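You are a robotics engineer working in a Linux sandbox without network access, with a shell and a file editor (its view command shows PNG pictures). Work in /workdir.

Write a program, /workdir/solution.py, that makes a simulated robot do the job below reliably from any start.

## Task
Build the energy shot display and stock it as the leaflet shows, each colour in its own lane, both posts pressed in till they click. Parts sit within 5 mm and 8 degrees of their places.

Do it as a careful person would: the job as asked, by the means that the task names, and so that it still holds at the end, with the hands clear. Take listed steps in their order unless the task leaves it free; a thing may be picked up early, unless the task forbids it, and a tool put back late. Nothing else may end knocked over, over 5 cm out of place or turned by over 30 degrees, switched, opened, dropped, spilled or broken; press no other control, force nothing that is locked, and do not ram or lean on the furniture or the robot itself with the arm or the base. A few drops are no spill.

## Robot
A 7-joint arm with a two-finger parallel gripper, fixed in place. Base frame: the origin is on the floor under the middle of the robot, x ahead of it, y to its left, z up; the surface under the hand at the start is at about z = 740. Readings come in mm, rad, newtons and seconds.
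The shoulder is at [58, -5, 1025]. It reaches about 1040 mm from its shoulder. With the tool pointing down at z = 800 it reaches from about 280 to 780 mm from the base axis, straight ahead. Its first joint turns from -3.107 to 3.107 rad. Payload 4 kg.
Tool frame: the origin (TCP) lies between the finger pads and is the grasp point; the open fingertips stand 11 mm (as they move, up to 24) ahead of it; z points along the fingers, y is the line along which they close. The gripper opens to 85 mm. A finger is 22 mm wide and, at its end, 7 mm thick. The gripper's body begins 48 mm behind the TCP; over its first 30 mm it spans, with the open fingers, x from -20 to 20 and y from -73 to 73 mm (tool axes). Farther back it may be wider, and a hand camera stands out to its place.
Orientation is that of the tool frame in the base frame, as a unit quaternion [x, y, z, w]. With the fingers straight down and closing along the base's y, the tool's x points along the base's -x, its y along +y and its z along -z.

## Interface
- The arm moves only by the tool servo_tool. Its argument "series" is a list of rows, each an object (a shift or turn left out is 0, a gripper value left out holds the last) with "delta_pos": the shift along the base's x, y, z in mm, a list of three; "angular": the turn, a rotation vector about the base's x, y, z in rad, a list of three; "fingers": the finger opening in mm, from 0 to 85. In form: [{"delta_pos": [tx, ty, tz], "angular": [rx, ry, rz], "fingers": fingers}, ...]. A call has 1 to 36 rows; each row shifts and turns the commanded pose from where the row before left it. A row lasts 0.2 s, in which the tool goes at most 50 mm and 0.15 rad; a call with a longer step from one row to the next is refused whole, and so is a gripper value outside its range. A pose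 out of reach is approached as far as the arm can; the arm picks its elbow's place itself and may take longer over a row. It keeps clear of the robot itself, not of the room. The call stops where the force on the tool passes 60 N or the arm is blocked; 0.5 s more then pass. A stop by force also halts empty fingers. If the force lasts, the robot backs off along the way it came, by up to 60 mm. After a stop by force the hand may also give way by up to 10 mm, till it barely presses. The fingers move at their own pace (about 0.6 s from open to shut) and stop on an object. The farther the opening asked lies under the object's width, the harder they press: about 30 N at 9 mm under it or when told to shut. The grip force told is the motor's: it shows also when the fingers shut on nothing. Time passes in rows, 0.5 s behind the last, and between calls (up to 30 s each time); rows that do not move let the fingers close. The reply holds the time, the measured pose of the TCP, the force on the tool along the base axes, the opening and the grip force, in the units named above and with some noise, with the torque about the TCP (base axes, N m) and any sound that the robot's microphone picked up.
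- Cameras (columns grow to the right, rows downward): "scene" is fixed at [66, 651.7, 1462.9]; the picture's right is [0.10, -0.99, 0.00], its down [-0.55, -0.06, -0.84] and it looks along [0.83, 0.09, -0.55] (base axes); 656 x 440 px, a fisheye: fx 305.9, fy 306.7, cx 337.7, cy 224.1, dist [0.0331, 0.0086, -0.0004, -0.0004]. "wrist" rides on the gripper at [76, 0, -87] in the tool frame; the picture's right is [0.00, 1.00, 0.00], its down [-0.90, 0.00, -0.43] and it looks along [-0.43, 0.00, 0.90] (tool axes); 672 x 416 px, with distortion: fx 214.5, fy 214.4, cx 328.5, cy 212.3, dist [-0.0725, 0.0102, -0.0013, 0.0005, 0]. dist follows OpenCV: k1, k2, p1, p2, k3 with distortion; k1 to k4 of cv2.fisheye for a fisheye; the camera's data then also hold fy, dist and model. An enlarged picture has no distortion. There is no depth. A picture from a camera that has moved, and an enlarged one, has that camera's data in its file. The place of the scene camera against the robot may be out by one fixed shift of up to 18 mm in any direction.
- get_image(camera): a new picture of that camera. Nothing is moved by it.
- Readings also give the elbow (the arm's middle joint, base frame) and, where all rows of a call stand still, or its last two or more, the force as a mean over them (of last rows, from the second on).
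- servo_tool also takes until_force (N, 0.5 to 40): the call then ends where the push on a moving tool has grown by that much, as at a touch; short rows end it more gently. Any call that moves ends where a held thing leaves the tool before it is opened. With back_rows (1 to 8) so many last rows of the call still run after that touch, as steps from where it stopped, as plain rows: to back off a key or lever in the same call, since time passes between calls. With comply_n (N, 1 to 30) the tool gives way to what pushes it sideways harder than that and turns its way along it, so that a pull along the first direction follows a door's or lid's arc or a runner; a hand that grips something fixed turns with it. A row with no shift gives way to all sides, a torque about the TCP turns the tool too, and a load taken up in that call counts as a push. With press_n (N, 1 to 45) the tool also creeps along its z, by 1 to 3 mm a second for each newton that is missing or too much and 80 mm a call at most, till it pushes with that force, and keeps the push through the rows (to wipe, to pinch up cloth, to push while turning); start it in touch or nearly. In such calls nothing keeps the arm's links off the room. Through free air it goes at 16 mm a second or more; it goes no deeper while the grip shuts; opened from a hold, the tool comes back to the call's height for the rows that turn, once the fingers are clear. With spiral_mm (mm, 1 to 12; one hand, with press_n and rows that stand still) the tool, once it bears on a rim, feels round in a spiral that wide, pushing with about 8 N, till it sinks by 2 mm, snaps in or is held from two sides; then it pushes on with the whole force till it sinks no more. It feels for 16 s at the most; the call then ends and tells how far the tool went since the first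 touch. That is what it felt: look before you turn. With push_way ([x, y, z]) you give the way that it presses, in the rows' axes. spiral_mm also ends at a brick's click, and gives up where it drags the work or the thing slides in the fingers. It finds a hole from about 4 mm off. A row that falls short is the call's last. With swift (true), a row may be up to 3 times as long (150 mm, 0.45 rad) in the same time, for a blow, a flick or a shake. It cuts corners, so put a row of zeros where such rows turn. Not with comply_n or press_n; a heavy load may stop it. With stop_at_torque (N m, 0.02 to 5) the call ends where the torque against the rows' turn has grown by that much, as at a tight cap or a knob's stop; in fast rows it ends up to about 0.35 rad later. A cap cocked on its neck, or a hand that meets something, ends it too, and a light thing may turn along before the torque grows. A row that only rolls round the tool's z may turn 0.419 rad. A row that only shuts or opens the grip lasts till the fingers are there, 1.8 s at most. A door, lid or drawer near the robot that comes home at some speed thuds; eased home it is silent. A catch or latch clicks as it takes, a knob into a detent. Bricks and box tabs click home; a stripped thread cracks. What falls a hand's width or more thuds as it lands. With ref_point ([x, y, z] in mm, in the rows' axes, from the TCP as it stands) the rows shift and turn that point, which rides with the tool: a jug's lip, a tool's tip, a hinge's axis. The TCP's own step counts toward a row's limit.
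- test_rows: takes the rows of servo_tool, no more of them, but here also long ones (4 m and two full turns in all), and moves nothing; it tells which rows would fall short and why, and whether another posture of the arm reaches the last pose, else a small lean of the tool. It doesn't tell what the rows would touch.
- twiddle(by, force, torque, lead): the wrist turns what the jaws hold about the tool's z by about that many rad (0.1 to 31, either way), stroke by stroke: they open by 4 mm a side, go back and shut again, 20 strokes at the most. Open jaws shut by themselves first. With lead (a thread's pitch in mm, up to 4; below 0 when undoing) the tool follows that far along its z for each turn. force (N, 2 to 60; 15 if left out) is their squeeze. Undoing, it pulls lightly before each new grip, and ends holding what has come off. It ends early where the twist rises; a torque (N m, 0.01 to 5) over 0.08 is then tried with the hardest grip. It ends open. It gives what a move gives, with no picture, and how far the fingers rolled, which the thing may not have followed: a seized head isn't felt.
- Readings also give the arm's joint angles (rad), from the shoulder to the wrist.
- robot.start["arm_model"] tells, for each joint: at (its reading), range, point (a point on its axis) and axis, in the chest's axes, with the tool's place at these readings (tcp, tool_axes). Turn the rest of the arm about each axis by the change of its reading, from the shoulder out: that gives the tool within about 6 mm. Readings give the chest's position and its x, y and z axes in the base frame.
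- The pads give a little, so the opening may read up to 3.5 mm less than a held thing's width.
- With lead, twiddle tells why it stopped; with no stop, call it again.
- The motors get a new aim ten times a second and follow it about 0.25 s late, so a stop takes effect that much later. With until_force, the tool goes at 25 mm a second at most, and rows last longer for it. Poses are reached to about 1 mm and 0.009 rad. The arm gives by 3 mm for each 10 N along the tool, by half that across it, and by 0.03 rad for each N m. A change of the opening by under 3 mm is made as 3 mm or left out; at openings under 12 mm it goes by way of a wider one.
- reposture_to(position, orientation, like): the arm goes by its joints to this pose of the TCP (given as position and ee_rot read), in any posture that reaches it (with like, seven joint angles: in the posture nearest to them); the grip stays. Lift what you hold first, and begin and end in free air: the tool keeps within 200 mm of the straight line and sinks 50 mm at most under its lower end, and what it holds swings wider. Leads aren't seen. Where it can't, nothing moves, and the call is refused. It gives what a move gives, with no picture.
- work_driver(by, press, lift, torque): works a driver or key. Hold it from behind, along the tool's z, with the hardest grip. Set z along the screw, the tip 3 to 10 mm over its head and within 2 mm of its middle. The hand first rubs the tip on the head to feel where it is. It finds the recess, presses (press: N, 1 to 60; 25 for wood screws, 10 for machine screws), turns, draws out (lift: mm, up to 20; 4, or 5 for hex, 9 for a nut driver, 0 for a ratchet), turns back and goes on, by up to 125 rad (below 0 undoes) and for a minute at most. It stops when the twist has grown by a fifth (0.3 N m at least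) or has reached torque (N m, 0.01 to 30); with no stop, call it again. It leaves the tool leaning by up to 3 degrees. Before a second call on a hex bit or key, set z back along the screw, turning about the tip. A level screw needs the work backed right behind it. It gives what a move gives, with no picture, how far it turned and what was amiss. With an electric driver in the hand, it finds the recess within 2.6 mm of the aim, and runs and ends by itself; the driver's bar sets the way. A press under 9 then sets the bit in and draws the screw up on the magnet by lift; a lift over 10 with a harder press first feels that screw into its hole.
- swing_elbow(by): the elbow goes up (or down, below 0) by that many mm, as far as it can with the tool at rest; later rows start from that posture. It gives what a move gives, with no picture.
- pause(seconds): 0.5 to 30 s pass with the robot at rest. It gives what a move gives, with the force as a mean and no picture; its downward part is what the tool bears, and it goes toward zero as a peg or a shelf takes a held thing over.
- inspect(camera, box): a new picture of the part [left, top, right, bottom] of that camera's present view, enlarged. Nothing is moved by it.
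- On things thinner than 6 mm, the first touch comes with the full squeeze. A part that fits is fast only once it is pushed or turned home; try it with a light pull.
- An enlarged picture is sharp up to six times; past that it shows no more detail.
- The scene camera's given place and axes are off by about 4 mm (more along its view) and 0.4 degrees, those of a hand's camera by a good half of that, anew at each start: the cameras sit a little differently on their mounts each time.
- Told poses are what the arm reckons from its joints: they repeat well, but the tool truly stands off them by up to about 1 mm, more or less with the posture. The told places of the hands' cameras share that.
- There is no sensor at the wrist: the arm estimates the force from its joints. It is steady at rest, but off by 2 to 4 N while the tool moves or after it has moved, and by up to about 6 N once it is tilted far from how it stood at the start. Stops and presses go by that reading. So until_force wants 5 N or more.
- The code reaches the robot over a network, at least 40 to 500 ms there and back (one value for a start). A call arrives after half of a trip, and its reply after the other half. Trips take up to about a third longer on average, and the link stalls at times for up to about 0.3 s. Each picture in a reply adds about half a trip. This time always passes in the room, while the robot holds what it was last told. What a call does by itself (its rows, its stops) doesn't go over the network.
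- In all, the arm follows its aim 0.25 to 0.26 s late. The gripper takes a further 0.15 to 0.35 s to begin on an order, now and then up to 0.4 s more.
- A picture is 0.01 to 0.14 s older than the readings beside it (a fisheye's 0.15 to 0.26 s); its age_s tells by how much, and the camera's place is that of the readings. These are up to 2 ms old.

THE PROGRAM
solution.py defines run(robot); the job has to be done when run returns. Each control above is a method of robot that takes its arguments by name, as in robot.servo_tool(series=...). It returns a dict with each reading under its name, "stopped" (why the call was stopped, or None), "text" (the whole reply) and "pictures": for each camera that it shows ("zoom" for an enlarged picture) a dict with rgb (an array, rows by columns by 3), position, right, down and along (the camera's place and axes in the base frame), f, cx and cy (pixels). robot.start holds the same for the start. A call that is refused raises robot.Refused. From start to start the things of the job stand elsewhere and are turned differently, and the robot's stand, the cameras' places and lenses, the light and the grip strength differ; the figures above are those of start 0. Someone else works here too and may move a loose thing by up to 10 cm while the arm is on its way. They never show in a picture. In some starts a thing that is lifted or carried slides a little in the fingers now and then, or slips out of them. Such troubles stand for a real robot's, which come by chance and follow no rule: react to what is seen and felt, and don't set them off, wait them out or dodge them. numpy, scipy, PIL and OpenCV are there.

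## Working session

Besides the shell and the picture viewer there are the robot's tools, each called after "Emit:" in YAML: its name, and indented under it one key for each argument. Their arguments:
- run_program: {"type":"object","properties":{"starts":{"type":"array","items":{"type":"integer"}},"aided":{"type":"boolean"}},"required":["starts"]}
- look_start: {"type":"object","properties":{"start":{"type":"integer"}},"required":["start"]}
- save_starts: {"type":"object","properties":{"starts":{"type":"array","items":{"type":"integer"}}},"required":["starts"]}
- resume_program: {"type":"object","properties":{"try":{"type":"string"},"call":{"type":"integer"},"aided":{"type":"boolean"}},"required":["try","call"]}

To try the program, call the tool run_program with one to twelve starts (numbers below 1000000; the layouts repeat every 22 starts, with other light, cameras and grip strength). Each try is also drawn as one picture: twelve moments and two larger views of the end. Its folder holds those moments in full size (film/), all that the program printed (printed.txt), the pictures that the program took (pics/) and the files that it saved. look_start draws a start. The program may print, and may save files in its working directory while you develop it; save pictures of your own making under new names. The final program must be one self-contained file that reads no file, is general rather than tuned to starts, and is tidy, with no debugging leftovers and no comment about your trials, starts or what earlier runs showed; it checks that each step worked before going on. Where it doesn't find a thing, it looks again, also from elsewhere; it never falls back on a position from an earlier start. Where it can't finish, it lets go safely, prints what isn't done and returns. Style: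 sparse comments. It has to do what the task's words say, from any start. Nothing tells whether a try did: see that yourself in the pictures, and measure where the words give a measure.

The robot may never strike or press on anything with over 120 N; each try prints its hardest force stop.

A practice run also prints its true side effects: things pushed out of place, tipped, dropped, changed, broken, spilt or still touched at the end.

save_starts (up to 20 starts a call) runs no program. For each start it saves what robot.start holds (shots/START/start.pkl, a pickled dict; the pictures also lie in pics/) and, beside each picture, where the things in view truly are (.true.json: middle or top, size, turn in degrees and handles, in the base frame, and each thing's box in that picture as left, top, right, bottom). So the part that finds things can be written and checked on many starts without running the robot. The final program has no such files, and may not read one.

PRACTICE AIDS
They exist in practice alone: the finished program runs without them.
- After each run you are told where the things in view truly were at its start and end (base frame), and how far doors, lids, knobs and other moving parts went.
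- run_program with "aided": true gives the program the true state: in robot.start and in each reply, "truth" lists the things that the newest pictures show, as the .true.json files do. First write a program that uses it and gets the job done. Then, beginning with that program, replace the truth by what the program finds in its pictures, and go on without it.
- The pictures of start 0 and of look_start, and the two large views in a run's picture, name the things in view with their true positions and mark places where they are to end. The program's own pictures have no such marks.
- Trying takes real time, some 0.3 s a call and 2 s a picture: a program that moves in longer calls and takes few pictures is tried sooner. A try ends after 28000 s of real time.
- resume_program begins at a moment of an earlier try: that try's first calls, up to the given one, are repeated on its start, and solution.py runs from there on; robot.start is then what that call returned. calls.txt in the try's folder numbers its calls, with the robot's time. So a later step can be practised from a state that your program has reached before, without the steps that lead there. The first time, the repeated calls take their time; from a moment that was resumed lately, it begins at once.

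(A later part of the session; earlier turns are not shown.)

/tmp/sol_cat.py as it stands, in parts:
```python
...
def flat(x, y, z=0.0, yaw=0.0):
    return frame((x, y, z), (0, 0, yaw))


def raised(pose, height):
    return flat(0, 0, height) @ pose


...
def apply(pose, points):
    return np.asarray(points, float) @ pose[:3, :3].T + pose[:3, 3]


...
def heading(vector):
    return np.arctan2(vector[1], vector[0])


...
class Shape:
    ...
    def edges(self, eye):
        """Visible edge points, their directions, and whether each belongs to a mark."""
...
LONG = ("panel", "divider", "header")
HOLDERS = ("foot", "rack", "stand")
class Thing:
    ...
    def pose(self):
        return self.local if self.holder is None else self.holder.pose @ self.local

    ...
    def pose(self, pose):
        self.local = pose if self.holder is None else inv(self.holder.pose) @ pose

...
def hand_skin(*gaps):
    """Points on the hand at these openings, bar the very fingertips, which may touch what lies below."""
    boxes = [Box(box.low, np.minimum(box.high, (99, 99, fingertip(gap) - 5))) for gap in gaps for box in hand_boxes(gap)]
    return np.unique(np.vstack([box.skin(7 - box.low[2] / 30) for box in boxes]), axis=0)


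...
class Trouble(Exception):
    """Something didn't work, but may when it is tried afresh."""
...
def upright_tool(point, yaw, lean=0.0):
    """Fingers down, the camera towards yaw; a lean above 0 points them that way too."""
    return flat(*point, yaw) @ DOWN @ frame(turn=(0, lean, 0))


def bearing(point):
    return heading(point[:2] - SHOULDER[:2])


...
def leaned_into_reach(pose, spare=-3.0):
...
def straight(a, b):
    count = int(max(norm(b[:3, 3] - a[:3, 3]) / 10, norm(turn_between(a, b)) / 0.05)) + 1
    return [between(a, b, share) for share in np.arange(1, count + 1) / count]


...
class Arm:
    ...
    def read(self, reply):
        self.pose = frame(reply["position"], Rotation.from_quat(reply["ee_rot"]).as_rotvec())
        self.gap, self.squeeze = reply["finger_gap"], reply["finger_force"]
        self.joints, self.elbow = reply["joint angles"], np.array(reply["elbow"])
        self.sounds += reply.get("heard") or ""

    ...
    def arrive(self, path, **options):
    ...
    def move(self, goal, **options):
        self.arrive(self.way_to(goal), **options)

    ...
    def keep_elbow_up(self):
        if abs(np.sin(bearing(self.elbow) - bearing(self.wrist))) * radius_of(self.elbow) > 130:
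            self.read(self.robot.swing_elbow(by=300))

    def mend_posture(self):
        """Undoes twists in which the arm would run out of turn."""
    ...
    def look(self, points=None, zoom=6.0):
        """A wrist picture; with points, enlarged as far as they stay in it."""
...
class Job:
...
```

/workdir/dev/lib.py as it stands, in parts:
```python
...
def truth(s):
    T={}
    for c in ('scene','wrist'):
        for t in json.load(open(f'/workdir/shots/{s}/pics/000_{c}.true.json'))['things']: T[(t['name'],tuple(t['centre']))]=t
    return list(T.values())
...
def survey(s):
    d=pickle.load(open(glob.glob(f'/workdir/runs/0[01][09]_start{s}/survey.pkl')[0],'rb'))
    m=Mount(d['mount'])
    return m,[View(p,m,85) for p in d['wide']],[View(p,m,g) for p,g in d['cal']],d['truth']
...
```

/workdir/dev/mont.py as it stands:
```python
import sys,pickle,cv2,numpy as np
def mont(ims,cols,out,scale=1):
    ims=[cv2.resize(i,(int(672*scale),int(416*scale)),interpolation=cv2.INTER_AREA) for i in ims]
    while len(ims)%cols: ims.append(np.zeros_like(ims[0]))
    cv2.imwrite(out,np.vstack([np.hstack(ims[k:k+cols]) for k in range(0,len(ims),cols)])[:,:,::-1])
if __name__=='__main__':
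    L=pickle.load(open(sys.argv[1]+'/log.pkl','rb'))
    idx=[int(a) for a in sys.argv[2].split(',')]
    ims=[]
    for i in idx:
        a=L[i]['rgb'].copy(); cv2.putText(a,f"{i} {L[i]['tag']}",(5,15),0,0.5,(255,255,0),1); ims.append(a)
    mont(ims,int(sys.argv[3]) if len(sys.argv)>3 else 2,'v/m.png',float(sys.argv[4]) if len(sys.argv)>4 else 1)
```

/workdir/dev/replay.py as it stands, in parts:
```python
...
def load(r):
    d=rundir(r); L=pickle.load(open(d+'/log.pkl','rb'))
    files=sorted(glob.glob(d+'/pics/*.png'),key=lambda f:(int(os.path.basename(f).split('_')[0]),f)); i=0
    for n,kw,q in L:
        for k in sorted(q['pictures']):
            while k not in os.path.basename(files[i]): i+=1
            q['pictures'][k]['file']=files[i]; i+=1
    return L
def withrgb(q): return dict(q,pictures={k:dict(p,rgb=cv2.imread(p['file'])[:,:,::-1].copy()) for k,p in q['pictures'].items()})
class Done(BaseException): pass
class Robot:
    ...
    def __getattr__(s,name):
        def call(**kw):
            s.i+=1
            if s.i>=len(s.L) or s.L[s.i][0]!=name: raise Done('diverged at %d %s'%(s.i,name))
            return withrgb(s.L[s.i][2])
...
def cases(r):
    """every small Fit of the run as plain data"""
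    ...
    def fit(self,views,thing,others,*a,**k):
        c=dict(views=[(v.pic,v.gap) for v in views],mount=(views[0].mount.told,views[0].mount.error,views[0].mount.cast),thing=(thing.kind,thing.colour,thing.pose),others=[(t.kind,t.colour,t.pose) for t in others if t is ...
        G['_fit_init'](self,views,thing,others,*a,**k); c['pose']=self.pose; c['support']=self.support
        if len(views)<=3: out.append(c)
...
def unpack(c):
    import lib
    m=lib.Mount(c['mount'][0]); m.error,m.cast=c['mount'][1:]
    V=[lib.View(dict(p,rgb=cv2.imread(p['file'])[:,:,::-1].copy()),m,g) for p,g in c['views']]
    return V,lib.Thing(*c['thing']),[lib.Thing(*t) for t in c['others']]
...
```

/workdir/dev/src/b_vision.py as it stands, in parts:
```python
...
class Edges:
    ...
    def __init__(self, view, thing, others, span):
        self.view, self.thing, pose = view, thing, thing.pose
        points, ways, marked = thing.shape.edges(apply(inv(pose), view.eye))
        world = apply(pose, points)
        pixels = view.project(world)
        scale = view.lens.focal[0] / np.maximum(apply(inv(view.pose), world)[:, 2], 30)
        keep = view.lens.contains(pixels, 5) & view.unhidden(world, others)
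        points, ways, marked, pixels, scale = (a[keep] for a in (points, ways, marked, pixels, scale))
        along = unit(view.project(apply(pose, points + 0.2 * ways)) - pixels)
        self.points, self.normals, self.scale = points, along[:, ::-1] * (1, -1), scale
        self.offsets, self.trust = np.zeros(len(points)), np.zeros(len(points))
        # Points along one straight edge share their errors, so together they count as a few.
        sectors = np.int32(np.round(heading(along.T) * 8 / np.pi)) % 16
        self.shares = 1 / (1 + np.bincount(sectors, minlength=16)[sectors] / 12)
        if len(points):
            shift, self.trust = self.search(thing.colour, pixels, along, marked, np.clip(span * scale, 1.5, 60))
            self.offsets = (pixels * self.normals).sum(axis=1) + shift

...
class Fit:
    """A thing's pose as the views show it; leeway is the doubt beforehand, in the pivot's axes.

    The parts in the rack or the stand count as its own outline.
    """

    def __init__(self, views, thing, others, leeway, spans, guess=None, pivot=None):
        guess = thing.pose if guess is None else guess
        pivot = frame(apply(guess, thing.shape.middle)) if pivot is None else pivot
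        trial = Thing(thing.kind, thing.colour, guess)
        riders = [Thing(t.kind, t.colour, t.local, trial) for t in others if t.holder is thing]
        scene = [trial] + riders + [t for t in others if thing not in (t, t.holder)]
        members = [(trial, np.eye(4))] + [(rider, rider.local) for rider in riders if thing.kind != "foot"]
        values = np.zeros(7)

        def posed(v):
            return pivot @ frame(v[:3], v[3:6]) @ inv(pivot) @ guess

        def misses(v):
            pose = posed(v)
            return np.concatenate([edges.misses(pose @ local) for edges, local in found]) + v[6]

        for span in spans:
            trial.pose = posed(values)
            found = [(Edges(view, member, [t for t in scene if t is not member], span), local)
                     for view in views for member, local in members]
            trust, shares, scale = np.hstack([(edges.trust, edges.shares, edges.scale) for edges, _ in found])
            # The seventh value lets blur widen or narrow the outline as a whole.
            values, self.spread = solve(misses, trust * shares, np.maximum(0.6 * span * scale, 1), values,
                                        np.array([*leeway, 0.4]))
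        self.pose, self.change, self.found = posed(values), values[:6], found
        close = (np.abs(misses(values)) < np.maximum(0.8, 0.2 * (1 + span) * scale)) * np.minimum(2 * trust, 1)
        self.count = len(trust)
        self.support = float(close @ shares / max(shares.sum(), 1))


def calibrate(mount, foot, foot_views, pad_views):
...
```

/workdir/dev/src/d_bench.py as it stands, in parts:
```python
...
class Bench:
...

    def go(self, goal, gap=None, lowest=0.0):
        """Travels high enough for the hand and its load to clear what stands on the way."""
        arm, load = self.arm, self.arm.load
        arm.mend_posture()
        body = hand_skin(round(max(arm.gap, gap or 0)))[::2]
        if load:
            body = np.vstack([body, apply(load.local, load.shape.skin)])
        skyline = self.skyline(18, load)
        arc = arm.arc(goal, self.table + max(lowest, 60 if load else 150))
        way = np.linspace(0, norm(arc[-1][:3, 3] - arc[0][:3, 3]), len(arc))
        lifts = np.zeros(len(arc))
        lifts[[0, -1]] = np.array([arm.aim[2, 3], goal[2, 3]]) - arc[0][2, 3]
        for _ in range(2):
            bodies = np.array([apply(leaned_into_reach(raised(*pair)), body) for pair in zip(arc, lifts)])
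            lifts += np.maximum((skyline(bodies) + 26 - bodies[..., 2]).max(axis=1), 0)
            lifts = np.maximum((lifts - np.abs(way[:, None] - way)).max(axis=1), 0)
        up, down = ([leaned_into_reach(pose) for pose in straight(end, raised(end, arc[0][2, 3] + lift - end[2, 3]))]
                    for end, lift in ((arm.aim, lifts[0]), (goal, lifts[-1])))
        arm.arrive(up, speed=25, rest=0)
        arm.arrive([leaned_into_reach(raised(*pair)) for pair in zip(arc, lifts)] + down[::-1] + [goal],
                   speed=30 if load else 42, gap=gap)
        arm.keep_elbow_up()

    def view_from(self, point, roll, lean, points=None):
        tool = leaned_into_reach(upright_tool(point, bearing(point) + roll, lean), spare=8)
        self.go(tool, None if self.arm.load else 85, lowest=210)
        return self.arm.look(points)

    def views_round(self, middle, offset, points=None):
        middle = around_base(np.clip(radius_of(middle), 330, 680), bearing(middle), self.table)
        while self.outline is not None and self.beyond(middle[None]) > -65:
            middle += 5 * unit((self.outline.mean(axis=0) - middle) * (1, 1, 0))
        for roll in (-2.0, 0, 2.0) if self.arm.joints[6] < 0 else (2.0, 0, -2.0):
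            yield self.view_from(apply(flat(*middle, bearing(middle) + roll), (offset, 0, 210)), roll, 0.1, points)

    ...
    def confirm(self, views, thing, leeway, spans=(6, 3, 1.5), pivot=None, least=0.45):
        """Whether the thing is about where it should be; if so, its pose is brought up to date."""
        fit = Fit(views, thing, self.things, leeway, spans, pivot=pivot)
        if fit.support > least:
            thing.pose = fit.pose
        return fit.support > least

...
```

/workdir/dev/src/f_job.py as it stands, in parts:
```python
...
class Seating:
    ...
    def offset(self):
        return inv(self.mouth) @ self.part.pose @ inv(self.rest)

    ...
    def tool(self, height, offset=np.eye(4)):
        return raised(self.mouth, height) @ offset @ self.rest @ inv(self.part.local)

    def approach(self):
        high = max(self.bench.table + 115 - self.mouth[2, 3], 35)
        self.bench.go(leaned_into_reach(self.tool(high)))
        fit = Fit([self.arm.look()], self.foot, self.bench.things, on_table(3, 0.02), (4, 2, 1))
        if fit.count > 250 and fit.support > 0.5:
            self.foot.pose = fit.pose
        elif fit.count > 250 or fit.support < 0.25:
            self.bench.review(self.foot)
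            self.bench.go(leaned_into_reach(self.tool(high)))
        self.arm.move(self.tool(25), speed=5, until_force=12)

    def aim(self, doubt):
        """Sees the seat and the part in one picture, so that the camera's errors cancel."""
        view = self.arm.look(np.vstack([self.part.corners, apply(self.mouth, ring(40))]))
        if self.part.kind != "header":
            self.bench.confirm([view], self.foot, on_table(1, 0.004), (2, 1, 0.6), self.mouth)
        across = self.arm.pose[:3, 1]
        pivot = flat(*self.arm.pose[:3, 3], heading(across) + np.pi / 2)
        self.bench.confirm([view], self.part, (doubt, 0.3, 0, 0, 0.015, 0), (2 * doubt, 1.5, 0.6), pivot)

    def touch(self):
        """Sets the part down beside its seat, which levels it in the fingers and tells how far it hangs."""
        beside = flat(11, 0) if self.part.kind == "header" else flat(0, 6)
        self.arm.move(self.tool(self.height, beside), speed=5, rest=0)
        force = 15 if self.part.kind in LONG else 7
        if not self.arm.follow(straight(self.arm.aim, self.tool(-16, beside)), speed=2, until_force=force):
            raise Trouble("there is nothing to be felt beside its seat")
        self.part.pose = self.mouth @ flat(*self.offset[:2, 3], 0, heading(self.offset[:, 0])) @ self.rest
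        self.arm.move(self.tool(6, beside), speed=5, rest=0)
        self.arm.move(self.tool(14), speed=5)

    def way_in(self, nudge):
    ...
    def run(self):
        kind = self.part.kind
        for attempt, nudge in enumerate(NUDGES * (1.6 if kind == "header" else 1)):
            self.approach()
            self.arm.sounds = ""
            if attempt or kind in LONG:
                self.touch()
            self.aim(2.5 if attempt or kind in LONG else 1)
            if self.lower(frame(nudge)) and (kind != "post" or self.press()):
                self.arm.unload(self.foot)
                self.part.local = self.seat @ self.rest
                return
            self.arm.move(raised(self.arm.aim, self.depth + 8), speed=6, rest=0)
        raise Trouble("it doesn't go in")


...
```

View /workdir/v/m.png

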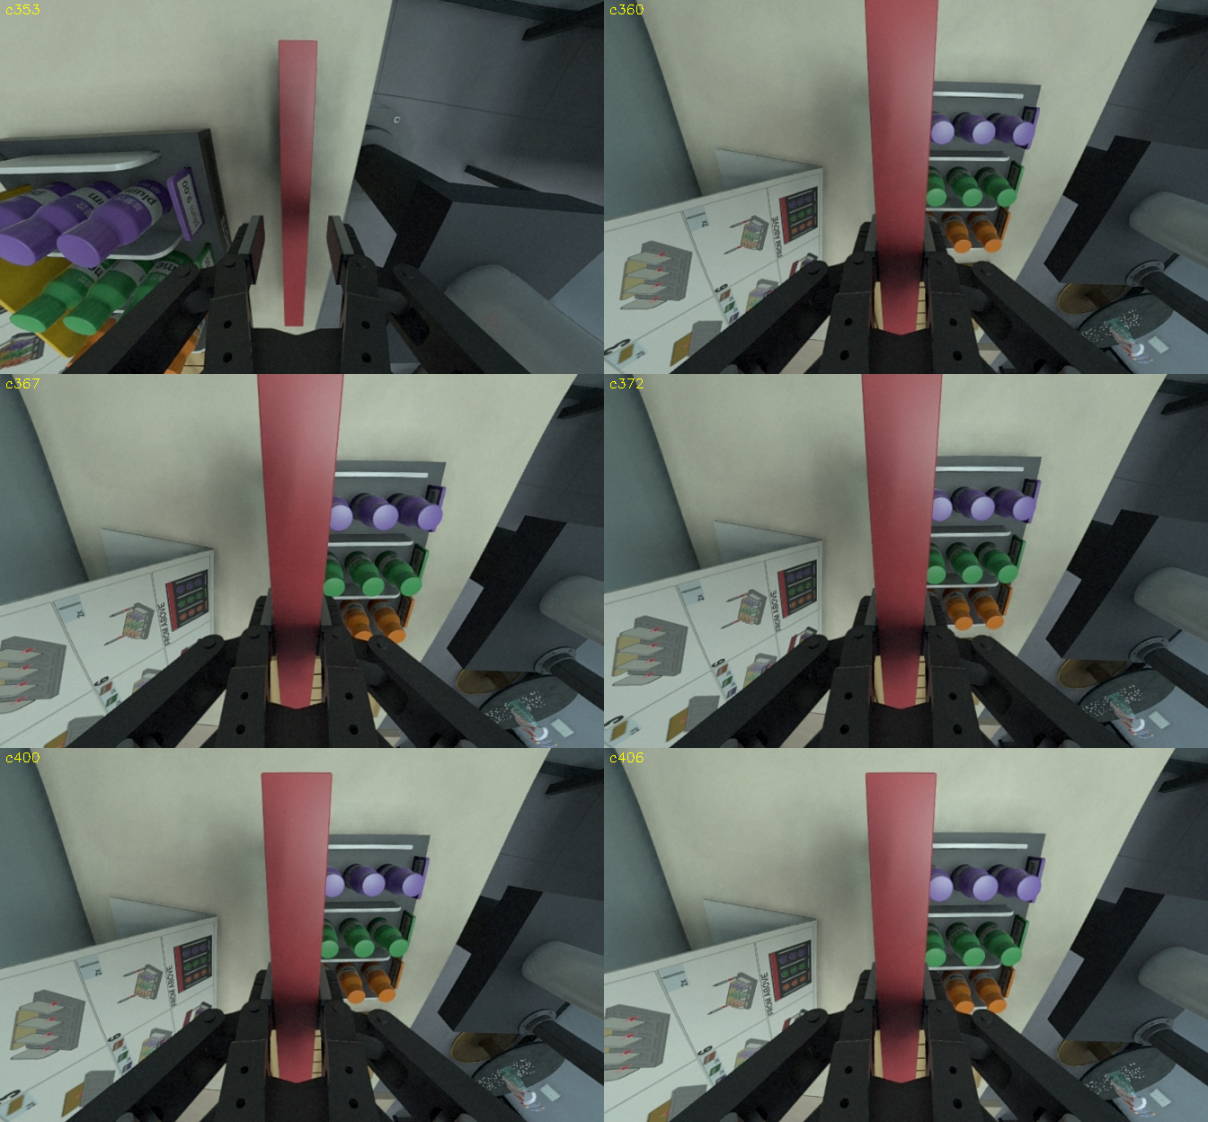

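```bash
cd /workdir/dev && cat lib.py | head -60; cat t_stock.py; ls ../shots | head -60 | tr '\n' ' '
```

```text
import glob,pickle,json,os,sys,time
_src=''.join(open(f).read() for f in sorted(glob.glob('/workdir/dev/src/*.py')))
open('/tmp/sol_cat.py','w').write(_src)
exec(compile(_src,'/tmp/sol_cat.py','exec'))
np.set_printoptions(precision=2,suppress=True,linewidth=170)
from mont import mont
def truth(s):
    T={}
    for c in ('scene','wrist'):
        for t in json.load(open(f'/workdir/shots/{s}/pics/000_{c}.true.json'))['things']: T[(t['name'],tuple(t['centre']))]=t
    return list(T.values())
def overlay(fit,k=0,im=None,gain=0.7):
  for e,local in fit.found:
    if e.view is not fit.found[k][0].view: continue
    if im is None: im=np.uint8(255*(e.view.rgb/255)**gain*(0.75+0.25*e.view.free[...,None]))
    px=e.view.project(apply(fit.pose@local,e.points)); m=e.misses(fit.pose@local)
    for p,mi,t,sc in zip(px,m,e.trust,e.scale):
        c=(0,0,255) if t<0.25 else (0,255,0) if abs(mi)<max(0.8,0.3*sc) else (255,0,0)
        u,v=int(round(p[0])),int(round(p[1]))
        if 0<=u<im.shape[1] and 0<=v<im.shape[0]: im[max(v-1,0):v+1,max(u-1,0):u+1]=c
  return im
def survey(s):
    d=pickle.load(open(glob.glob(f'/workdir/runs/0[01][09]_start{s}/survey.pkl')[0],'rb'))
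    m=Mount(d['mount'])
    return m,[View(p,m,85) for p in d['wide']],[View(p,m,g) for p,g in d['cal']],d['truth']
def csurvey(s):
    m,W,C,T=survey(s); m.error,P=pickle.load(open('/workdir/dev/cal.pkl','rb'))[s]
    foot=Thing('foot','black',P); m.cast=colour_cast(C[1:],foot)
    return foot,W,C,T
def tpose(t): return flat(*t['centre'][:2],t['foot_top_z'][0],np.radians(t['yaw']))
def tri(views,pix,x0=(500,300,800)):
    from scipy.optimize import least_squares
    r=least_squares(lambda p:np.concatenate([v.project(p)-q for v,q in zip(views,pix)]),x0); return r.x,np.abs(r.fun).max()
def onplane(view,pix,P):
    from scipy.optimize import least_squares
    r=least_squares(lambda p:view.project(apply(P,(p[0],p[1],0)))-pix,(0,0)); return r.x
def bench_of(s):
    class A: pass
    a=A(); a.mount=Mount(pickle.load(open('/workdir/dev/mount.pkl','rb')))
    b=Bench(a); b.things=[Thing(*x) for x in pickle.load(open('/workdir/dev/things.pkl','rb'))[s]]
    b.foot=b.things[0]; b.table=b.foot.pose[2,3]; b.lanes=dict(zip(FLAVOURS,LANES))
    for t in b.things:
        if t.kind in('panel','divider','tag'): t.hand_to([x for x in b.things if x.kind=='rack'][0])
        if t.kind=='post': t.hand_to([x for x in b.things if x.kind=='stand'][0])
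    c=np.vstack([t.corners for t in b.things]); b.outline=c[ConvexHull(c[:,:2]).vertices]; a.load=None
    return b
import os; os.environ['OMP_NUM_THREADS']=os.environ['OPENBLAS_NUM_THREADS']='1'
from lib import *
import io,contextlib,multiprocessing as mp
cv2.setNumThreads(1)
def one(s):
    foot,W,C,T=csurvey(s); t=time.time()
    b=Bench(None)
    d=pickle.load(open(f'/workdir/shots/{s-22}/start.pkl','rb'))
    TT=frame(d['position'],Rotation.from_quat(d['ee_rot']).as_rotvec())
    q=b.spot_foot(View(d['pictures']['wrist'],Mount(inv(TT)@told_pose(d['pictures']['wrist'])),85),500); e=norm(b.foot.pose[:3,3]-foot.pose[:3,3]); t1=time.time()-t
    b.foot=foot; b.table=foot.pose[2,3]; o=io.StringIO()
    with contextlib.redirect_stdout(o):
        try: b.take_stock(W)
        except Trouble as x: print(x)
    print(s,round(q,2),round(e),''.join(c[0] for c in b.lanes),len(b.things),' '.join(o.getvalue().replace('np.float64','').replace('(','').replace(')','').replace(',','').replace('0.','.').split()),round(time.time()-t),flush=True)
    return s,[(t.kind,t.colour,t.pose) for t in b.things]
pickle.dump(dict(mp.Pool(2).map(one,range(22,42),1)),open('things.pkl','wb'))
0 1 10 11 12 13 14 15 16 17 18 19 2 3 4 5 6 7 8 9 
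```

Emit:
save_starts:
  starts: [55]

```text
shots/55: start.pkl, pics/000_scene.true.json, pics/000_wrist.true.json
```

```bash
cd /workdir/dev && cat > t_55.py <<'E'
import sys
from lib import *
import replay
R=replay.Robot(replay.load('024:55'))
job=Job(R)
import lib
job.bench.survey()
for t in job.bench.things:
    if t.kind in('header','foot','rack','stand'): print(t,t.middle,np.degrees(heading(t.pose[:,0])))
for t in truth(55):
    if 'bottle' not in t['name'] and 'shot' not in t['name']: print(t['name'],t['centre'],t['yaw'])
print(R.i)
E
python3 t_55.py; python3 replay.py 024:55 c18,c21,c24,c30 2 0.7
```

```text
black foot [496.46 -29.75 744.01] -83.68641898997453
wood rack [486.26 318.29 740.01] -79.56118417139811
red header [323.88 -93.72 755.01] 95.1783406322242
wood stand [ 468.78 -451.6   742.51] 0.38596601772367456
display foot [497.0, -30.0, 744.0] -84.0
lane divider [483.0, 393.0, 763.0] 10.0
lane divider [492.0, 344.0, 763.0] 10.0
lane divider [501.0, 295.0, 763.0] 10.0
lane divider [510.0, 246.0, 763.0] 10.0
yellow panel [609.0, 340.0, 776.0] -80.0
header sign [325.0, -104.0, 755.0] -85.0
orange price tag [354.0, 293.0, 760.0] -80.0
green price tag [404.0, 213.0, 760.0] -80.0
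purple price tag [372.0, 386.0, 760.0] -80.0
31
```

```bash
cd /workdir/dev && cat > t_stats.py <<'E'
import glob,re,numpy as np,collections,sys
np.set_printoptions(precision=2,suppress=True,linewidth=200)
S=collections.defaultdict(list)
for f in sorted(glob.glob('/workdir/runs/0*/printed.txt')):
    n=int(f.split('/')[-2][:3])
    if n<int(sys.argv[1]): continue
    step=None; prev=None; L=open(f).read().split('\n'); odd=False
    for i,l in enumerate(L):
        if l.startswith('##'): step=l.split()[-1]; k=collections.Counter(); odd=False
        if 'looking again' in l or 'REVIEW' in l or l.strip().startswith('down'): odd=True
        m=re.match(r'\s+f\d+ c(\d+) \w+ (\w+) n (\d+) sup (\S+) \[(.*?)\] \[(.*?)\] sd \[(.*?)\]',l)
        if m and step and not odd:
            k[m[2]]+=1
            a=lambda s:np.array(s.split(),float)
            S[(step,m[2],k[m[2]])].append((int(m[3]),float(m[4]),np.linalg.norm(a(m[5])),np.linalg.norm(a(m[6])),a(m[7]).max(),f.split('/')[-2]+' c'+m[1]))
for k,v in sorted(S.items()):
    A=np.array([x[:5] for x in v])
    print('%-24s'%(' '.join(map(str,k))),len(v),'n',np.percentile(A[:,0],[0,50]).astype(int),'sup',np.percentile(A[:,1],[0,5,50]),'d',np.percentile(A[:,2],[50,95,100]),'deg',np.percentile(A[:,3],[95,100]),'sd',np.percentile(A[:,4],[50,95,100]))
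print([(k[0],)+tuple(np.round(x[:5],2).tolist()) for k,v in S.items() if k[1:]==('foot',1) for x in v if x[0]<=250 and (x[1]<0.85 or x[2]>1.5)])
E
python3 t_stats.py 14
```

```text
bottle bottle 1          279 n [107 263] sup [0.1  0.66 0.81] d [0.64 1.43 6.7 ] deg [0.07 0.13] sd [0.18 0.22 0.92]
bottle bottle 2          245 n [  6 104] sup [0.   0.5  0.71] d [0.33 0.83 1.23] deg [0.57 0.91] sd [0.65 0.67 0.99]
bottle foot 1            246 n [155 485] sup [0.59 0.75 0.85] d [0.57 1.13 1.73] deg [0.17 0.26] sd [0.22 0.31 0.37]
bottle foot 2            245 n [ 23 182] sup [0.54 0.7  0.85] d [0.49 0.89 1.2 ] deg [0.16 0.29] sd [0.1  0.17 0.22]
divider divider 1        123 n [199 322] sup [0.41 0.92 1.  ] d [0.17 0.43 1.77] deg [0.15 0.51] sd [0.33 0.37 0.39]
divider divider 2        108 n [103 183] sup [0.72 0.84 0.94] d [0.51 1.1  1.63] deg [0.63 0.7 ] sd [0.48 0.58 0.75]
divider foot 1           110 n [ 506 1057] sup [0.71 0.81 0.93] d [0.6  1.08 1.75] deg [0.09 0.17] sd [0.15 0.18 0.19]
divider foot 2           108 n [215 488] sup [0.64 0.76 0.86] d [0.52 0.95 1.1 ] deg [0.06 0.11] sd [0.1  0.15 0.16]
divider rack 1           123 n [ 780 1080] sup [0.69 0.81 0.91] d [0.27 0.7  3.26] deg [0.13 0.41] sd [0.11 0.14 0.17]
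header foot 1            19 n [67 75] sup [0.67 0.9  1.  ] d [0.62 1.45 3.76] deg [0.15 0.17] sd [0.89 1.02 1.03]
header header 1          29 n [223 279] sup [0.68 0.76 0.98] d [0.5  1.19 1.51] deg [0.42 0.49] sd [0.21 0.4  2.53]
header header 2          18 n [ 82 101] sup [0.46 0.83 0.98] d [0.46 0.96 1.74] deg [1.   1.99] sd [0.17 1.13 2.5 ]
panel foot 1             17 n [ 627 1165] sup [0.93 0.93 0.95] d [0.64 1.07 1.19] deg [0.06 0.07] sd [0.17 0.27 0.29]
panel foot 2             17 n [684 750] sup [0.89 0.89 0.94] d [0.43 0.75 0.83] deg [0.07 0.09] sd [0.15 0.18 0.19]
panel panel 1            31 n [264 475] sup [0.37 0.61 0.89] d [0.16 0.74 1.06] deg [0.17 0.29] sd [0.41 0.47 0.47]
panel panel 2            17 n [ 97 238] sup [0.81 0.82 0.92] d [0.49 1.55 3.23] deg [0.35 0.35] sd [0.49 0.74 0.76]
panel rack 1             31 n [1283 1687] sup [0.72 0.76 0.85] d [0.78 1.3  1.53] deg [0.18 0.23] sd [0.11 0.14 0.14]
post foot 1              47 n [149 252] sup [0.75 0.77 0.87] d [0.75 1.61 1.76] deg [0.27 0.4 ] sd [0.41 0.8  0.91]
post foot 2              47 n [ 61 213] sup [0.56 0.6  0.69] d [0.66 1.07 1.76] deg [0.11 0.13] sd [0.35 0.46 0.48]
post post 1              62 n [259 266] sup [0.49 0.56 0.73] d [0.14 0.36 0.42] deg [0.   0.01] sd [0.3  0.35 0.39]
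post post 2              47 n [136 143] sup [0.45 0.48 0.59] d [0.22 0.49 0.58] deg [0.6  0.77] sd [0.84 0.85 0.85]
post stand 1             62 n [355 410] sup [0.48 0.57 0.72] d [0.67 1.12 1.14] deg [0.8 1.5] sd [0.2  0.44 0.52]
tag foot 1               70 n [223 267] sup [0.76 0.88 0.98] d [0.39 1.03 1.27] deg [0.15 0.29] sd [0.27 0.29 0.29]
tag foot 2               70 n [131 158] sup [0.65 0.69 0.78] d [0.37 0.84 1.42] deg [0.12 0.15] sd [0.1  0.13 0.14]
tag rack 1               92 n [704 767] sup [0.6  0.77 0.93] d [0.32 0.73 3.08] deg [0.17 0.3 ] sd [0.14 0.18 0.26]
tag tag 1                92 n [129 129] sup [0.74 0.82 0.94] d [0.1  0.32 1.57] deg [0.13 0.29] sd [0.2  0.23 0.24]
tag tag 2                70 n [142 144] sup [0.3  0.73 0.9 ] d [0.34 0.86 1.23] deg [1.11 1.19] sd [0.09 0.11 0.55]
[('bottle', 206.0, 0.84, 0.11, 0.08, 0.28), ('bottle', 226.0, 0.77, 0.27, 0.16, 0.32), ('bottle', 226.0, 0.74, 0.35, 0.18, 0.35), ('bottle', 201.0, 0.81, 0.72, 0.0, 0.28), ('bottle', 240.0, 0.84, 0.66, 0.08, 0.22), ('bottle', 166.0, 0.78, 0.21, 0.17, 0.36), ('bottle', 216.0, 0.83, 0.61, 0.03, 0.27), ('bottle', 238.0, 0.83, 0.42, 0.04, 0.24), ('bottle', 232.0, 0.84, 0.54, 0.02, 0.31), ('bottle', 240.0, 0.81, 0.31, 0.02, 0.23), ('bottle', 188.0, 0.76, 0.7, 0.04, 0.28), ('bottle', 243.0, 0.78, 1.07, 0.18, 0.28), ('bottle', 158.0, 0.77, 0.52, 0.09, 0.37), ('bottle', 218.0, 0.78, 1.12, 0.19, 0.27), ('bottle', 237.0, 0.77, 0.43, 0.01, 0.24), ('bottle', 218.0, 0.81, 0.82, 0.26, 0.26), ('bottle', 232.0, 0.82, 0.48, 0.2, 0.26), ('tag', 236.0, 0.84, 0.69, 0.03, 0.28), ('post', 149.0, 0.76, 0.72, 0.0, 0.91), ('post', 166.0, 0.98, 1.63, 0.07, 0.38), ('post', 150.0, 0.78, 0.55, 0.06, 0.87), ('post', 179.0, 0.77, 0.6, 0.26, 0.79), ('post', 165.0, 0.78, 1.06, 0.15, 0.81), ('header', 67.0, 0.67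, 0.52, 0.03, 1.03), ('header', 78.0, 0.93, 3.76, 0.05, 0.85)]
```

```bash
cd /workdir/dev && cp -r src old7 && python3 - <<'E'
import re
p='src/b_vision.py'; s=open(p).read()
s=s.replace("""        self.points, self.normals, self.scale = points, along[:, ::-1] * (1, -1), scale
""","""        self.points, self.normals, self.scale = points, along[:, ::-1] * (1, -1), scale
        self.at_end = np.abs(ways[:, 0]) < 0.5
""")
s=s.replace("""            trust, shares, scale = np.hstack([(edges.trust, edges.shares, edges.scale) for edges, _ in found])
""","""            trust, shares, scale, at_end = np.hstack([(e.trust, e.shares, e.scale, e.at_end) for e, _ in found])
""")
s=s.replace("""        self.support = float(close @ shares / max(shares.sum(), 1))
""","""        self.support = float(close @ shares / max(shares.sum(), 1))
        self.end_support = float((close @ at_end + 1) / (at_end.sum() + 1))
""")
open(p,'w').write(s)
E
cat > t_ends.py <<'E'
import os; os.environ['OMP_NUM_THREADS']=os.environ['OPENBLAS_NUM_THREADS']='1'
from lib import *
import replay,multiprocessing as mp,collections
cv2.setNumThreads(1)
def one(r):
    out=[]
    for c in replay.cases(r):
        if c['call']<32 or len(c['a'])>2 or c['thing'][0] in HOLDERS or c['call']>420: continue
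        f=Fit(*replay.unpack(c),*c['a'],**c['k'])
        out.append(((c['thing'][0],c['held'],len(c['views'])),round(f.support,2),round(f.end_support,2),r,c['call']))
    return out
R=[os.path.basename(d).replace('_start',':') for p in ('014','016','019','024') for d in sorted(glob.glob(f'/workdir/runs/{p}_*'))]
S=collections.defaultdict(list)
for o in mp.Pool(2).map(one,R,1):
    for x in o: S[x[0]].append(x[1:])
for k,v in sorted(S.items()): print(k,len(v),np.median([x[1] for x in v]),sorted(v,key=lambda x:x[1])[:4])
E
time python3 t_ends.py 2>&1 | cut -c1-260
```

```text
IndexError('list index out of range')
IndexError('list index out of range')
IndexError('list index out of range')
IndexError('list index out of range')
IndexError('list index out of range')
IndexError('list index out of range')
IndexError('list index out of range')
IndexError('list index out of range')
IndexError('list index out of range')
IndexError('list index out of range')
IndexError('list index out of range')
IndexError('list index out of range')
IndexError('list index out of range')
IndexError('list index out of range')
IndexError('list index out of range')
IndexError('list index out of range')
IndexError('list index out of range')
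IndexError('list index out of range')
real	7m29.494s
user	11m41.846s
sys	0m4.808s
```

```bash
cd /workdir/dev && sed -i "s/G\['_fit_init'\](self,views,thing,others,\*a,\*\*k); /G['_fit_init'](self,views,thing,others,*a,**k); G.get('_LAST',[])[:]=[self]; /; s/if s.i>=len(s.L) or/if s.i>=min(len(s.L),LIMIT) or/; s/^class Done/LIMIT=420\nclass Done/" replay.py && rm -f ../runs/0{14,16,19,24}_*/cases.pkl && sed -i "s/for p in ('014','016','019','024')/for p in ('019','024')/" t_ends.py && time timeout 570 python3 t_ends.py 2>&1 | cut -c1-260
```

```text
Done('diverged at 420 servo_tool')
('bottle', False, 1) 109 0.55 [(0.73, 0.44, '019:45', 159), (0.7, 0.44, '024:46', 151), (0.71, 0.44, '024:53', 234), (0.59, 0.45, '024:52', 159)]
('bottle', False, 3) 3 0.56 [(0.09, 0.07, '019:44', 161), (0.71, 0.56, '019:44', 161), (0.78, 0.59, '019:44', 161)]
('bottle', True, 1) 109 0.49 [(0.39, 0.26, '024:52', 168), (0.57, 0.27, '024:50', 169), (0.47, 0.28, '024:49', 169), (0.5, 0.28, '024:54', 243)]
('divider', False, 1) 48 1.0 [(0.95, 0.67, '024:53', 72), (0.96, 0.73, '024:51', 111), (0.96, 0.74, '024:55', 110), (0.97, 0.79, '024:53', 53)]
('divider', True, 1) 48 0.93 [(0.85, 0.67, '019:45', 123), (0.83, 0.79, '019:48', 126), (0.87, 0.83, '024:53', 123), (0.83, 0.84, '024:46', 126)]
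('header', False, 1) 13 1.0 [(0.76, 0.07, '024:55', 353), (0.96, 0.94, '024:46', 378), (0.98, 0.98, '024:52', 368), (0.99, 1.0, '019:44', 374)]
('header', False, 3) 1 0.93 [(0.94, 0.93, '024:55', 390)]
('header', True, 1) 15 1.0 [(0.46, 0.08, '024:55', 367), (0.71, 0.11, '024:55', 378), (0.89, 0.75, '019:45', 366), (0.97, 0.94, '024:51', 369)]
('panel', False, 1) 12 0.86 [(0.89, 0.54, '024:50', 35), (0.55, 0.7, '024:46', 56), (0.87, 0.74, '024:49', 34), (0.87, 0.77, '024:53', 34)]
('panel', True, 1) 12 0.965 [(0.85, 0.77, '024:55', 47), (0.82, 0.83, '024:52', 47), (0.87, 0.87, '019:44', 47), (0.95, 0.94, '024:46', 69)]
('post', False, 1) 24 0.745 [(0.51, 0.42, '024:52', 323), (0.54, 0.47, '024:46', 333), (0.56, 0.55, '019:44', 330), (0.49, 0.56, '024:46', 351)]
('post', True, 1) 24 0.6 [(0.47, 0.44, '024:50', 339), (0.47, 0.47, '024:46', 342), (0.52, 0.52, '024:51', 337), (0.51, 0.53, '024:46', 360)]
('tag', False, 1) 36 0.89 [(0.79, 0.62, '019:45', 294), (0.82, 0.65, '024:49', 295), (0.82, 0.66, '019:44', 315), (0.82, 0.66, '024:53', 295)]
('tag', True, 1) 36 0.9 [(0.69, 0.57, '024:53', 305), (0.8, 0.63, '019:45', 303), (0.81, 0.7, '024:55', 303), (0.83, 0.73, '019:47', 304)]
real	7m46.012s
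user	12m52.152s
sys	0m4.475s
```

```bash
cd /workdir/dev && python3 - <<'E'
def sub(p,a,b):
    s=open(p).read(); assert s.count(a)==1,(p,a,s.count(a)); open(p,'w').write(s.replace(a,b))
sub('src/b_vision.py',"""        self.end_support = float((close @ at_end + 1) / (at_end.sum() + 1))
""","""        if thing.kind in LONG:
            self.support = min(self.support, 2 * (close @ at_end + 1) / (at_end.sum() + 1))
""")
sub('src/b_vision.py',"""    The parts in the rack or the stand count as its own outline.
""","""    The parts in the rack or the stand count as its own outline. A long part's ends must be in place too.
""")
sub('src/d_bench.py',"""    def go(self, goal, gap=None, lowest=0.0):
        \"\"\"Travels high enough for the hand and its load to clear what stands on the way.\"\"\"""","""    def go(self, goal, gap=None, aloft=False):
        \"\"\"Travels high enough for the hand and its load to clear what stands on the way; aloft, it stays so high.\"\"\"""")
sub('src/d_bench.py',"self.table + max(lowest, 60 if load else 150))","self.table + (210 if aloft else 60 if load else 150))")
sub('src/d_bench.py',"""        arm.arrive(up, speed=25, rest=0)
        arm.arrive([leaned_into_reach(raised(*pair)) for pair in zip(arc, lifts)] + down[::-1] + [goal],
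                   speed=30 if load else 42, gap=gap)
""","""        over = [leaned_into_reach(raised(*pair)) for pair in zip(arc, lifts)]
        arm.arrive(up, speed=25, rest=0)
        arm.arrive(over if aloft else over + down[::-1] + [goal], speed=30 if load else 42, gap=gap)
""")
sub('src/d_bench.py',"else 85, lowest=210)","else 85, aloft=True)")
sub('src/f_job.py',"""    def approach(self):
""","""    def approach(self, again):
        \"\"\"Where the part hides most of the foot, the picture serves only as a check.\"\"\"
""")
sub('src/f_job.py',"""        elif fit.count > 250 or fit.support < 0.25:
""","""        elif again or fit.support < 0.65 or norm(fit.change[:3]) > 2:
""")
sub('src/f_job.py',"""        self.bench.confirm([view], self.part, (doubt, 0.3, 0, 0, 0.015, 0), (2 * doubt, 1.5, 0.6), pivot)
""","""        return self.bench.confirm([view], self.part, (doubt, 0.3, 0, 0, 0.015, 0), (2 * doubt, 1.5, 0.6), pivot, 0.35)
""")
sub('src/f_job.py',"""        self.part.pose = self.mouth @ flat(*self.offset[:2, 3], 0, heading(self.offset[:, 0])) @ self.rest
        self.arm.move(self.tool(6, beside), speed=5, rest=0)
        self.arm.move(self.tool(14), speed=5)
""","""        sunk = max(-self.height, 0)
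        self.part.pose = self.mouth @ flat(*self.offset[:2, 3], 0, heading(self.offset[:, 0])) @ self.rest
        self.arm.move(self.tool(8 + 2 * sunk, beside), speed=5, rest=0)
        self.arm.move(self.tool(14 + 2 * sunk), speed=5)
""")
sub('src/f_job.py',"""            self.approach()
""","""            self.approach(again=attempt > 0)
""")
sub('src/f_job.py',"""            self.aim(2.5 if attempt or kind in LONG else 1)
""","""            if not self.aim(2.5 if attempt or kind in LONG else 1) and attempt > 1:
                raise Trouble("it has shifted in the fingers")
""")
E
cat build.sh; ./build.sh; python3 t_55.py | head -5
```

```text
#!/bin/sh
cd /workdir/dev
if [ "$1" = final ]; then cat src/*.py > ../solution.py; else cat src/*.py x_log.py $1 > ../solution.py; fi
python3 -m py_compile ../solution.py && wc -l ../solution.py
1816 ../solution.pyTraceback (most recent call last):
  File "/workdir/dev/t_55.py", line 7, in <module>
    job.bench.survey()
    ~~~~~~~~~~~~~~~~^^
  File "/tmp/sol_cat.py", line 1127, in survey
    self.find_foot()
    ~~~~~~~~~~~~~~^^
  File "/tmp/sol_cat.py", line 1110, in find_foot
    if self.spot_foot(view, 200) and self.calibrate() > 0.8:
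                                     ~~~~~~~~~~~~~~^^
  File "/tmp/sol_cat.py", line 1118, in calibrate
    for view in self.views_round(self.foot.middle, -45, self.foot.pose[:3, 3] + ring(120)):
                ~~~~~~~~~~~~~~~~^^^^^^^^^^^^^^^^^^^^^^^^^^^^^^^^^^^^^^^^^^^^^^^^^^^^^^^^^^
  File "/tmp/sol_cat.py", line 1093, in views_round
    yield self.view_from(apply(flat(*middle, bearing(middle) + roll), (offset, 0, 210)), roll, 0.1, points)
          ~~~~~~~~~~~~~~^^^^^^^^^^^^^^^^^^^^^^^^^^^^^^^^^^^^^^^^^^^^^^^^^^^^^^^^^^^^^^^^^^^^^^^^^^^^^^^^^^^
  File "/tmp/sol_cat.py", line 1085, in view_from
    self.go(tool, None if self.arm.load else 85, aloft=True)
    ~~~~~~~^^^^^^^^^^^^^^^^^^^^^^^^^^^^^^^^^^^^^^^^^^^^^^^^^
  File "/tmp/sol_cat.py", line 1080, in go
    arm.arrive(over if aloft else over + down[::-1] + [goal], speed=30 if load else 42, gap=gap)
    ~~~~~~~~~~^^^^^^^^^^^^^^^^^^^^^^^^^^^^^^^^^^^^^^^^^^^^^^^^^^^^^^^^^^^^^^^^^^^^^^^^^^^^^^^^^^
  File "/tmp/sol_cat.py", line 937, in arrive
    stopped = self.follow(straight(self.pose, path[-1]), speed=10, until_force=15)
  File "/tmp/sol_cat.py", line 924, in follow
    stopped = self.servo(rows[first:first + 36], **options)
  File "/tmp/sol_cat.py", line 903, in servo
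    reply = self.robot.servo_tool(series=rows, **options)
  File "/workdir/dev/replay.py", line 22, in call
    if s.i>=min(len(s.L),LIMIT) or s.L[s.i][0]!=name: raise Done('diverged at %d %s'%(s.i,name))
                                                      ^^^^^^^^^^^^^^^^^^^^^^^^^^^^^^^^^^^^^^^^^^
replay.Done: diverged at 7 servo_tool
```

```bash
cd /workdir/dev && python3 - <<'E'
def sub(p,a,b):
    s=open(p).read(); assert s.count(a)==1,(p,a,s.count(a)); open(p,'w').write(s.replace(a,b))
s=open('src/d_bench.py').read()
a=s.index("    def go(self"); b=s.index("    def views_round")
s=s[:a]+'''    def headroom(self, gap):
        """A function that gives how far the tool must rise from a pose for the hand and its load to be clear."""
        load, body = self.arm.load, hand_skin(round(max(self.arm.gap, gap or 0)))[::2]
        if load:
            body = np.vstack([body, apply(load.local, load.shape.skin)])
        skyline = self.skyline(18, load)

        def lacking(tool):
            points = apply(leaned_into_reach(tool), body)
            return max((skyline(points) + 26 - points[:, 2]).max(), 0)

        return lacking

    def go(self, goal, gap=None, lowest=0.0):
        """Travels high enough for the hand and its load to clear what stands on the way."""
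        arm, lacking = self.arm, self.headroom(gap)
        arm.mend_posture()
        arc = arm.arc(goal, self.table + max(lowest, 60 if arm.load else 150))
        way = np.linspace(0, norm(arc[-1][:3, 3] - arc[0][:3, 3]), len(arc))
        lifts = np.zeros(len(arc))
        lifts[[0, -1]] = np.array([arm.aim[2, 3], goal[2, 3]]) - arc[0][2, 3]
        for _ in range(2):
            lifts += [lacking(raised(*pair)) for pair in zip(arc, lifts)]
            lifts = np.maximum((lifts - np.abs(way[:, None] - way)).max(axis=1), 0)
        up, down = ([leaned_into_reach(pose) for pose in straight(end, raised(end, arc[0][2, 3] + lift - end[2, 3]))]
                    for end, lift in ((arm.aim, lifts[0]), (goal, lifts[-1])))
        arm.arrive(up, speed=25, rest=0)
        arm.arrive([leaned_into_reach(raised(*pair)) for pair in zip(arc, lifts)] + down[::-1] + [goal],
                   speed=30 if arm.load else 42, gap=gap)
        arm.keep_elbow_up()

    def view_from(self, point, roll, lean, points=None):
        tool, gap = upright_tool(point, bearing(point) + roll, lean), None if self.arm.load else 85
        self.go(leaned_into_reach(raised(tool, self.headroom(gap)(tool)), spare=8), gap, lowest=210)
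        return self.arm.look(points)

'''+s[b:]
open('src/d_bench.py','w').write(s)
E
./build.sh; python3 t_55.py | head -5
```

```text
1824 ../solution.py
black foot [496.46 -29.75 744.01] -83.68641898997453
wood rack [486.26 318.29 740.01] -79.56118417139811
red header [323.88 -93.72 755.01] 95.1783406322242
wood stand [ 468.78 -451.6   742.51] 0.38596601772367456
display foot [497.0, -30.0, 744.0] -84.0
```

Emit:
run_program:
  starts: [55,56,57,58,59,60,61,62,63]

```text
start 55: the program ran to its end; ended at 878 s after 371 calls; force stops 0; side effects: none; picture: runs/026_start55/film.png
truly, at the start (base frame, mm): display foot middle [497.0, -30.0, 744.0], turned -84.0 degrees; lane divider middle [483.0, 393.0, 763.0], turned 10.0 degrees; lane divider middle [492.0, 344.0, 763.0], turned 10.0 degrees; lane divider middle [501.0, 295.0, 763.0], turned 10.0 degrees; lane divider middle [510.0, 246.0, 763.0], turned 10.0 degrees; yellow panel middle [609.0, 340.0, 776.0], turned -80.0 degrees; header sign middle [325.0, -104.0, 755.0], turned -85.0 degrees; orange price tag middle [354.0, 293.0, 760.0], turned -80.0 degrees; orange shot bottle middle [653.0, -314.0, 777.0], turned 129.0 degrees; orange shot bottle middle [347.0, -400.0, 777.0], turned -97.0 degrees; orange shot bottle middle [525.0, -300.0, 777.0], turned -31.0 degrees; green price tag middle [404.0, 213.0, 760.0], turned -80.0 degrees; green shot bottle middle [545.0, -383.0, 777.0], turned -36.0 degrees; green shot bottle middle [493.0, -231.0, 777.0], turned 17.0 degrees; green shot bottle middle [604.0, -485.0, 777.0], turned 168.0 degrees; purple price tag middle [372.0, 386.0, 760.0], turned -80.0 degrees
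truly, at the end (base frame, mm): display foot middle [497.0, -30.0, 744.0], turned -84.0 degrees; lane divider middle [507.0, -149.0, 764.0], turned 6.0 degrees; lane divider middle [497.0, -70.0, 764.0], turned 6.0 degrees; lane divider middle [489.0, 10.0, 764.0], turned 6.0 degrees; lane divider middle [480.0, 89.0, 764.0], turned 6.0 degrees; yellow panel middle [574.0, -21.0, 777.0], turned 96.0 degrees; header sign middle [585.0, -20.0, 896.0], turned -84.0 degrees; orange price tag middle [399.0, 40.0, 761.0], turned 96.0 degrees; orange shot bottle middle [438.0, 45.0, 783.0], turned -150.0 degrees; orange shot bottle middle [484.0, 49.0, 783.0], turned 74.0 degrees; orange shot bottle middle [530.0, 54.0, 783.0], turned -40.0 degrees; green price tag middle [407.0, -40.0, 761.0], turned 96.0 degrees; green shot bottle middle [539.0, -25.0, 783.0], turned 15.0 degrees; green shot bottle middle [493.0, -30.0, 783.0], turned -37.0 degrees; green shot bottle middle [448.0, -35.0, 783.0], turned -110.0 degrees; purple price tag middle [417.0, -119.0, 761.0], turned 96.0 degrees
                                                                                                                                                                                                                                                                                                                                                                                                                                                                                                                                                                                                                                                                                                                                                                                                                                                                                                                                                                                                                                                                                                                                                                                                                                                                                                                                                  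                                                                                                                                                                                                                                                                                                                                                                                                                                                                                                                                                                                                                                                                                                                                                                                                                                                                                                                                                                                                                                                                                                                                                                                                                                                .

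start 56: the program ran to its end; ended at 896 s after 391 calls; force stops 0; side effects: none; picture: runs/026_start56/film.png
truly, at the start (base frame, mm): display foot middle [380.0, 377.0, 760.0], turned -54.0 degrees; lane divider middle [86.0, 671.0, 779.0], turned 65.0 degrees; lane divider middle [131.0, 650.0, 779.0], turned 65.0 degrees; lane divider middle [177.0, 629.0, 779.0], turned 65.0 degrees; lane divider middle [222.0, 608.0, 779.0], turned 65.0 degrees; yellow panel middle [203.0, 744.0, 792.0], turned -25.0 degrees; header sign middle [252.0, 215.0, 771.0], turned -50.0 degrees; orange price tag middle [93.0, 508.0, 776.0], turned -25.0 degrees; orange shot bottle middle [550.0, 463.0, 793.0], turned 134.0 degrees; orange shot bottle middle [466.0, 198.0, 793.0], turned -51.0 degrees; orange shot bottle middle [491.0, 34.0, 793.0], turned 127.0 degrees; green price tag middle [187.0, 503.0, 776.0], turned -25.0 degrees; green shot bottle middle [636.0, 264.0, 793.0], turned -131.0 degrees; green shot bottle middle [423.0, 115.0, 793.0], turned -37.0 degrees; green shot bottle middle [712.0, 186.0, 793.0], turned 36.0 degrees; purple price tag middle [28.0, 577.0, 776.0], turned -25.0 degrees
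truly, at the end (base frame, mm): display foot middle [380.0, 377.0, 760.0], turned -54.0 degrees; lane divider middle [447.0, 277.0, 780.0], turned 36.0 degrees; lane divider middle [400.0, 343.0, 780.0], turned 36.0 degrees; lane divider middle [353.0, 407.0, 780.0], turned 36.0 degrees; lane divider middle [306.0, 472.0, 780.0], turned 36.0 degrees; yellow panel middle [443.0, 422.0, 793.0], turned 126.0 degrees; header sign middle [451.0, 429.0, 912.0], turned -54.0 degrees; orange price tag middle [260.0, 389.0, 777.0], turned 126.0 degrees; orange shot bottle middle [291.0, 413.0, 799.0], turned 169.0 degrees; orange shot bottle middle [367.0, 466.0, 799.0], turned -90.0 degrees; orange shot bottle middle [329.0, 439.0, 799.0], turned -108.0 degrees; green price tag middle [306.0, 324.0, 777.0], turned 126.0 degrees; green shot bottle middle [414.0, 402.0, 799.0], turned -94.0 degrees; green shot bottle middle [376.0, 374.0, 799.0], turned 73.0 degrees; green shot bottle middle [339.0, 348.0, 799.0], turned 103.0 degrees; purple price tag middle [354.0, 259.0, 777.0], turned 126.0 degrees
                                                                                                                                                                                                                                                                                                                                                                                                                                                                                                                                                                                                                                                                                                                                                                                                                                                                                                                                                                                                                                                                                                                                                                                                                                                                                                                                      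                                                                                                                                                                                                                                                                                                                                                                                                                                                                                                                                                                                                                                                                                                                                                                                                                                                                                                                                                                                                                                                                                                                                                                                                                                                            .

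start 57: the program ran to its end; ended at 946 s after 385 calls; force stops 0; side effects: none; picture: runs/026_start57/film.png
truly, at the start (base frame, mm): display foot middle [513.0, 131.0, 761.0], turned 172.0 degrees; lane divider middle [480.0, 567.0, 780.0], turned -9.0 degrees; lane divider middle [472.0, 518.0, 780.0], turned -9.0 degrees; lane divider middle [464.0, 469.0, 780.0], turned -9.0 degrees; lane divider middle [456.0, 419.0, 780.0], turned -9.0 degrees; yellow panel middle [581.0, 475.0, 793.0], turned -99.0 degrees; header sign middle [301.0, 139.0, 772.0], turned -91.0 degrees; orange price tag middle [325.0, 517.0, 777.0], turned -99.0 degrees; orange shot bottle middle [383.0, -170.0, 794.0], turned -135.0 degrees; orange shot bottle middle [563.0, -391.0, 794.0], turned 8.0 degrees; orange shot bottle middle [654.0, -127.0, 794.0], turned -38.0 degrees; green price tag middle [345.0, 424.0, 777.0], turned -99.0 degrees; green shot bottle middle [522.0, -205.0, 794.0], turned 171.0 degrees; green shot bottle middle [538.0, -61.0, 794.0], turned 96.0 degrees; green shot bottle middle [741.0, -341.0, 794.0], turned 18.0 degrees; purple price tag middle [374.0, 598.0, 777.0], turned -99.0 degrees
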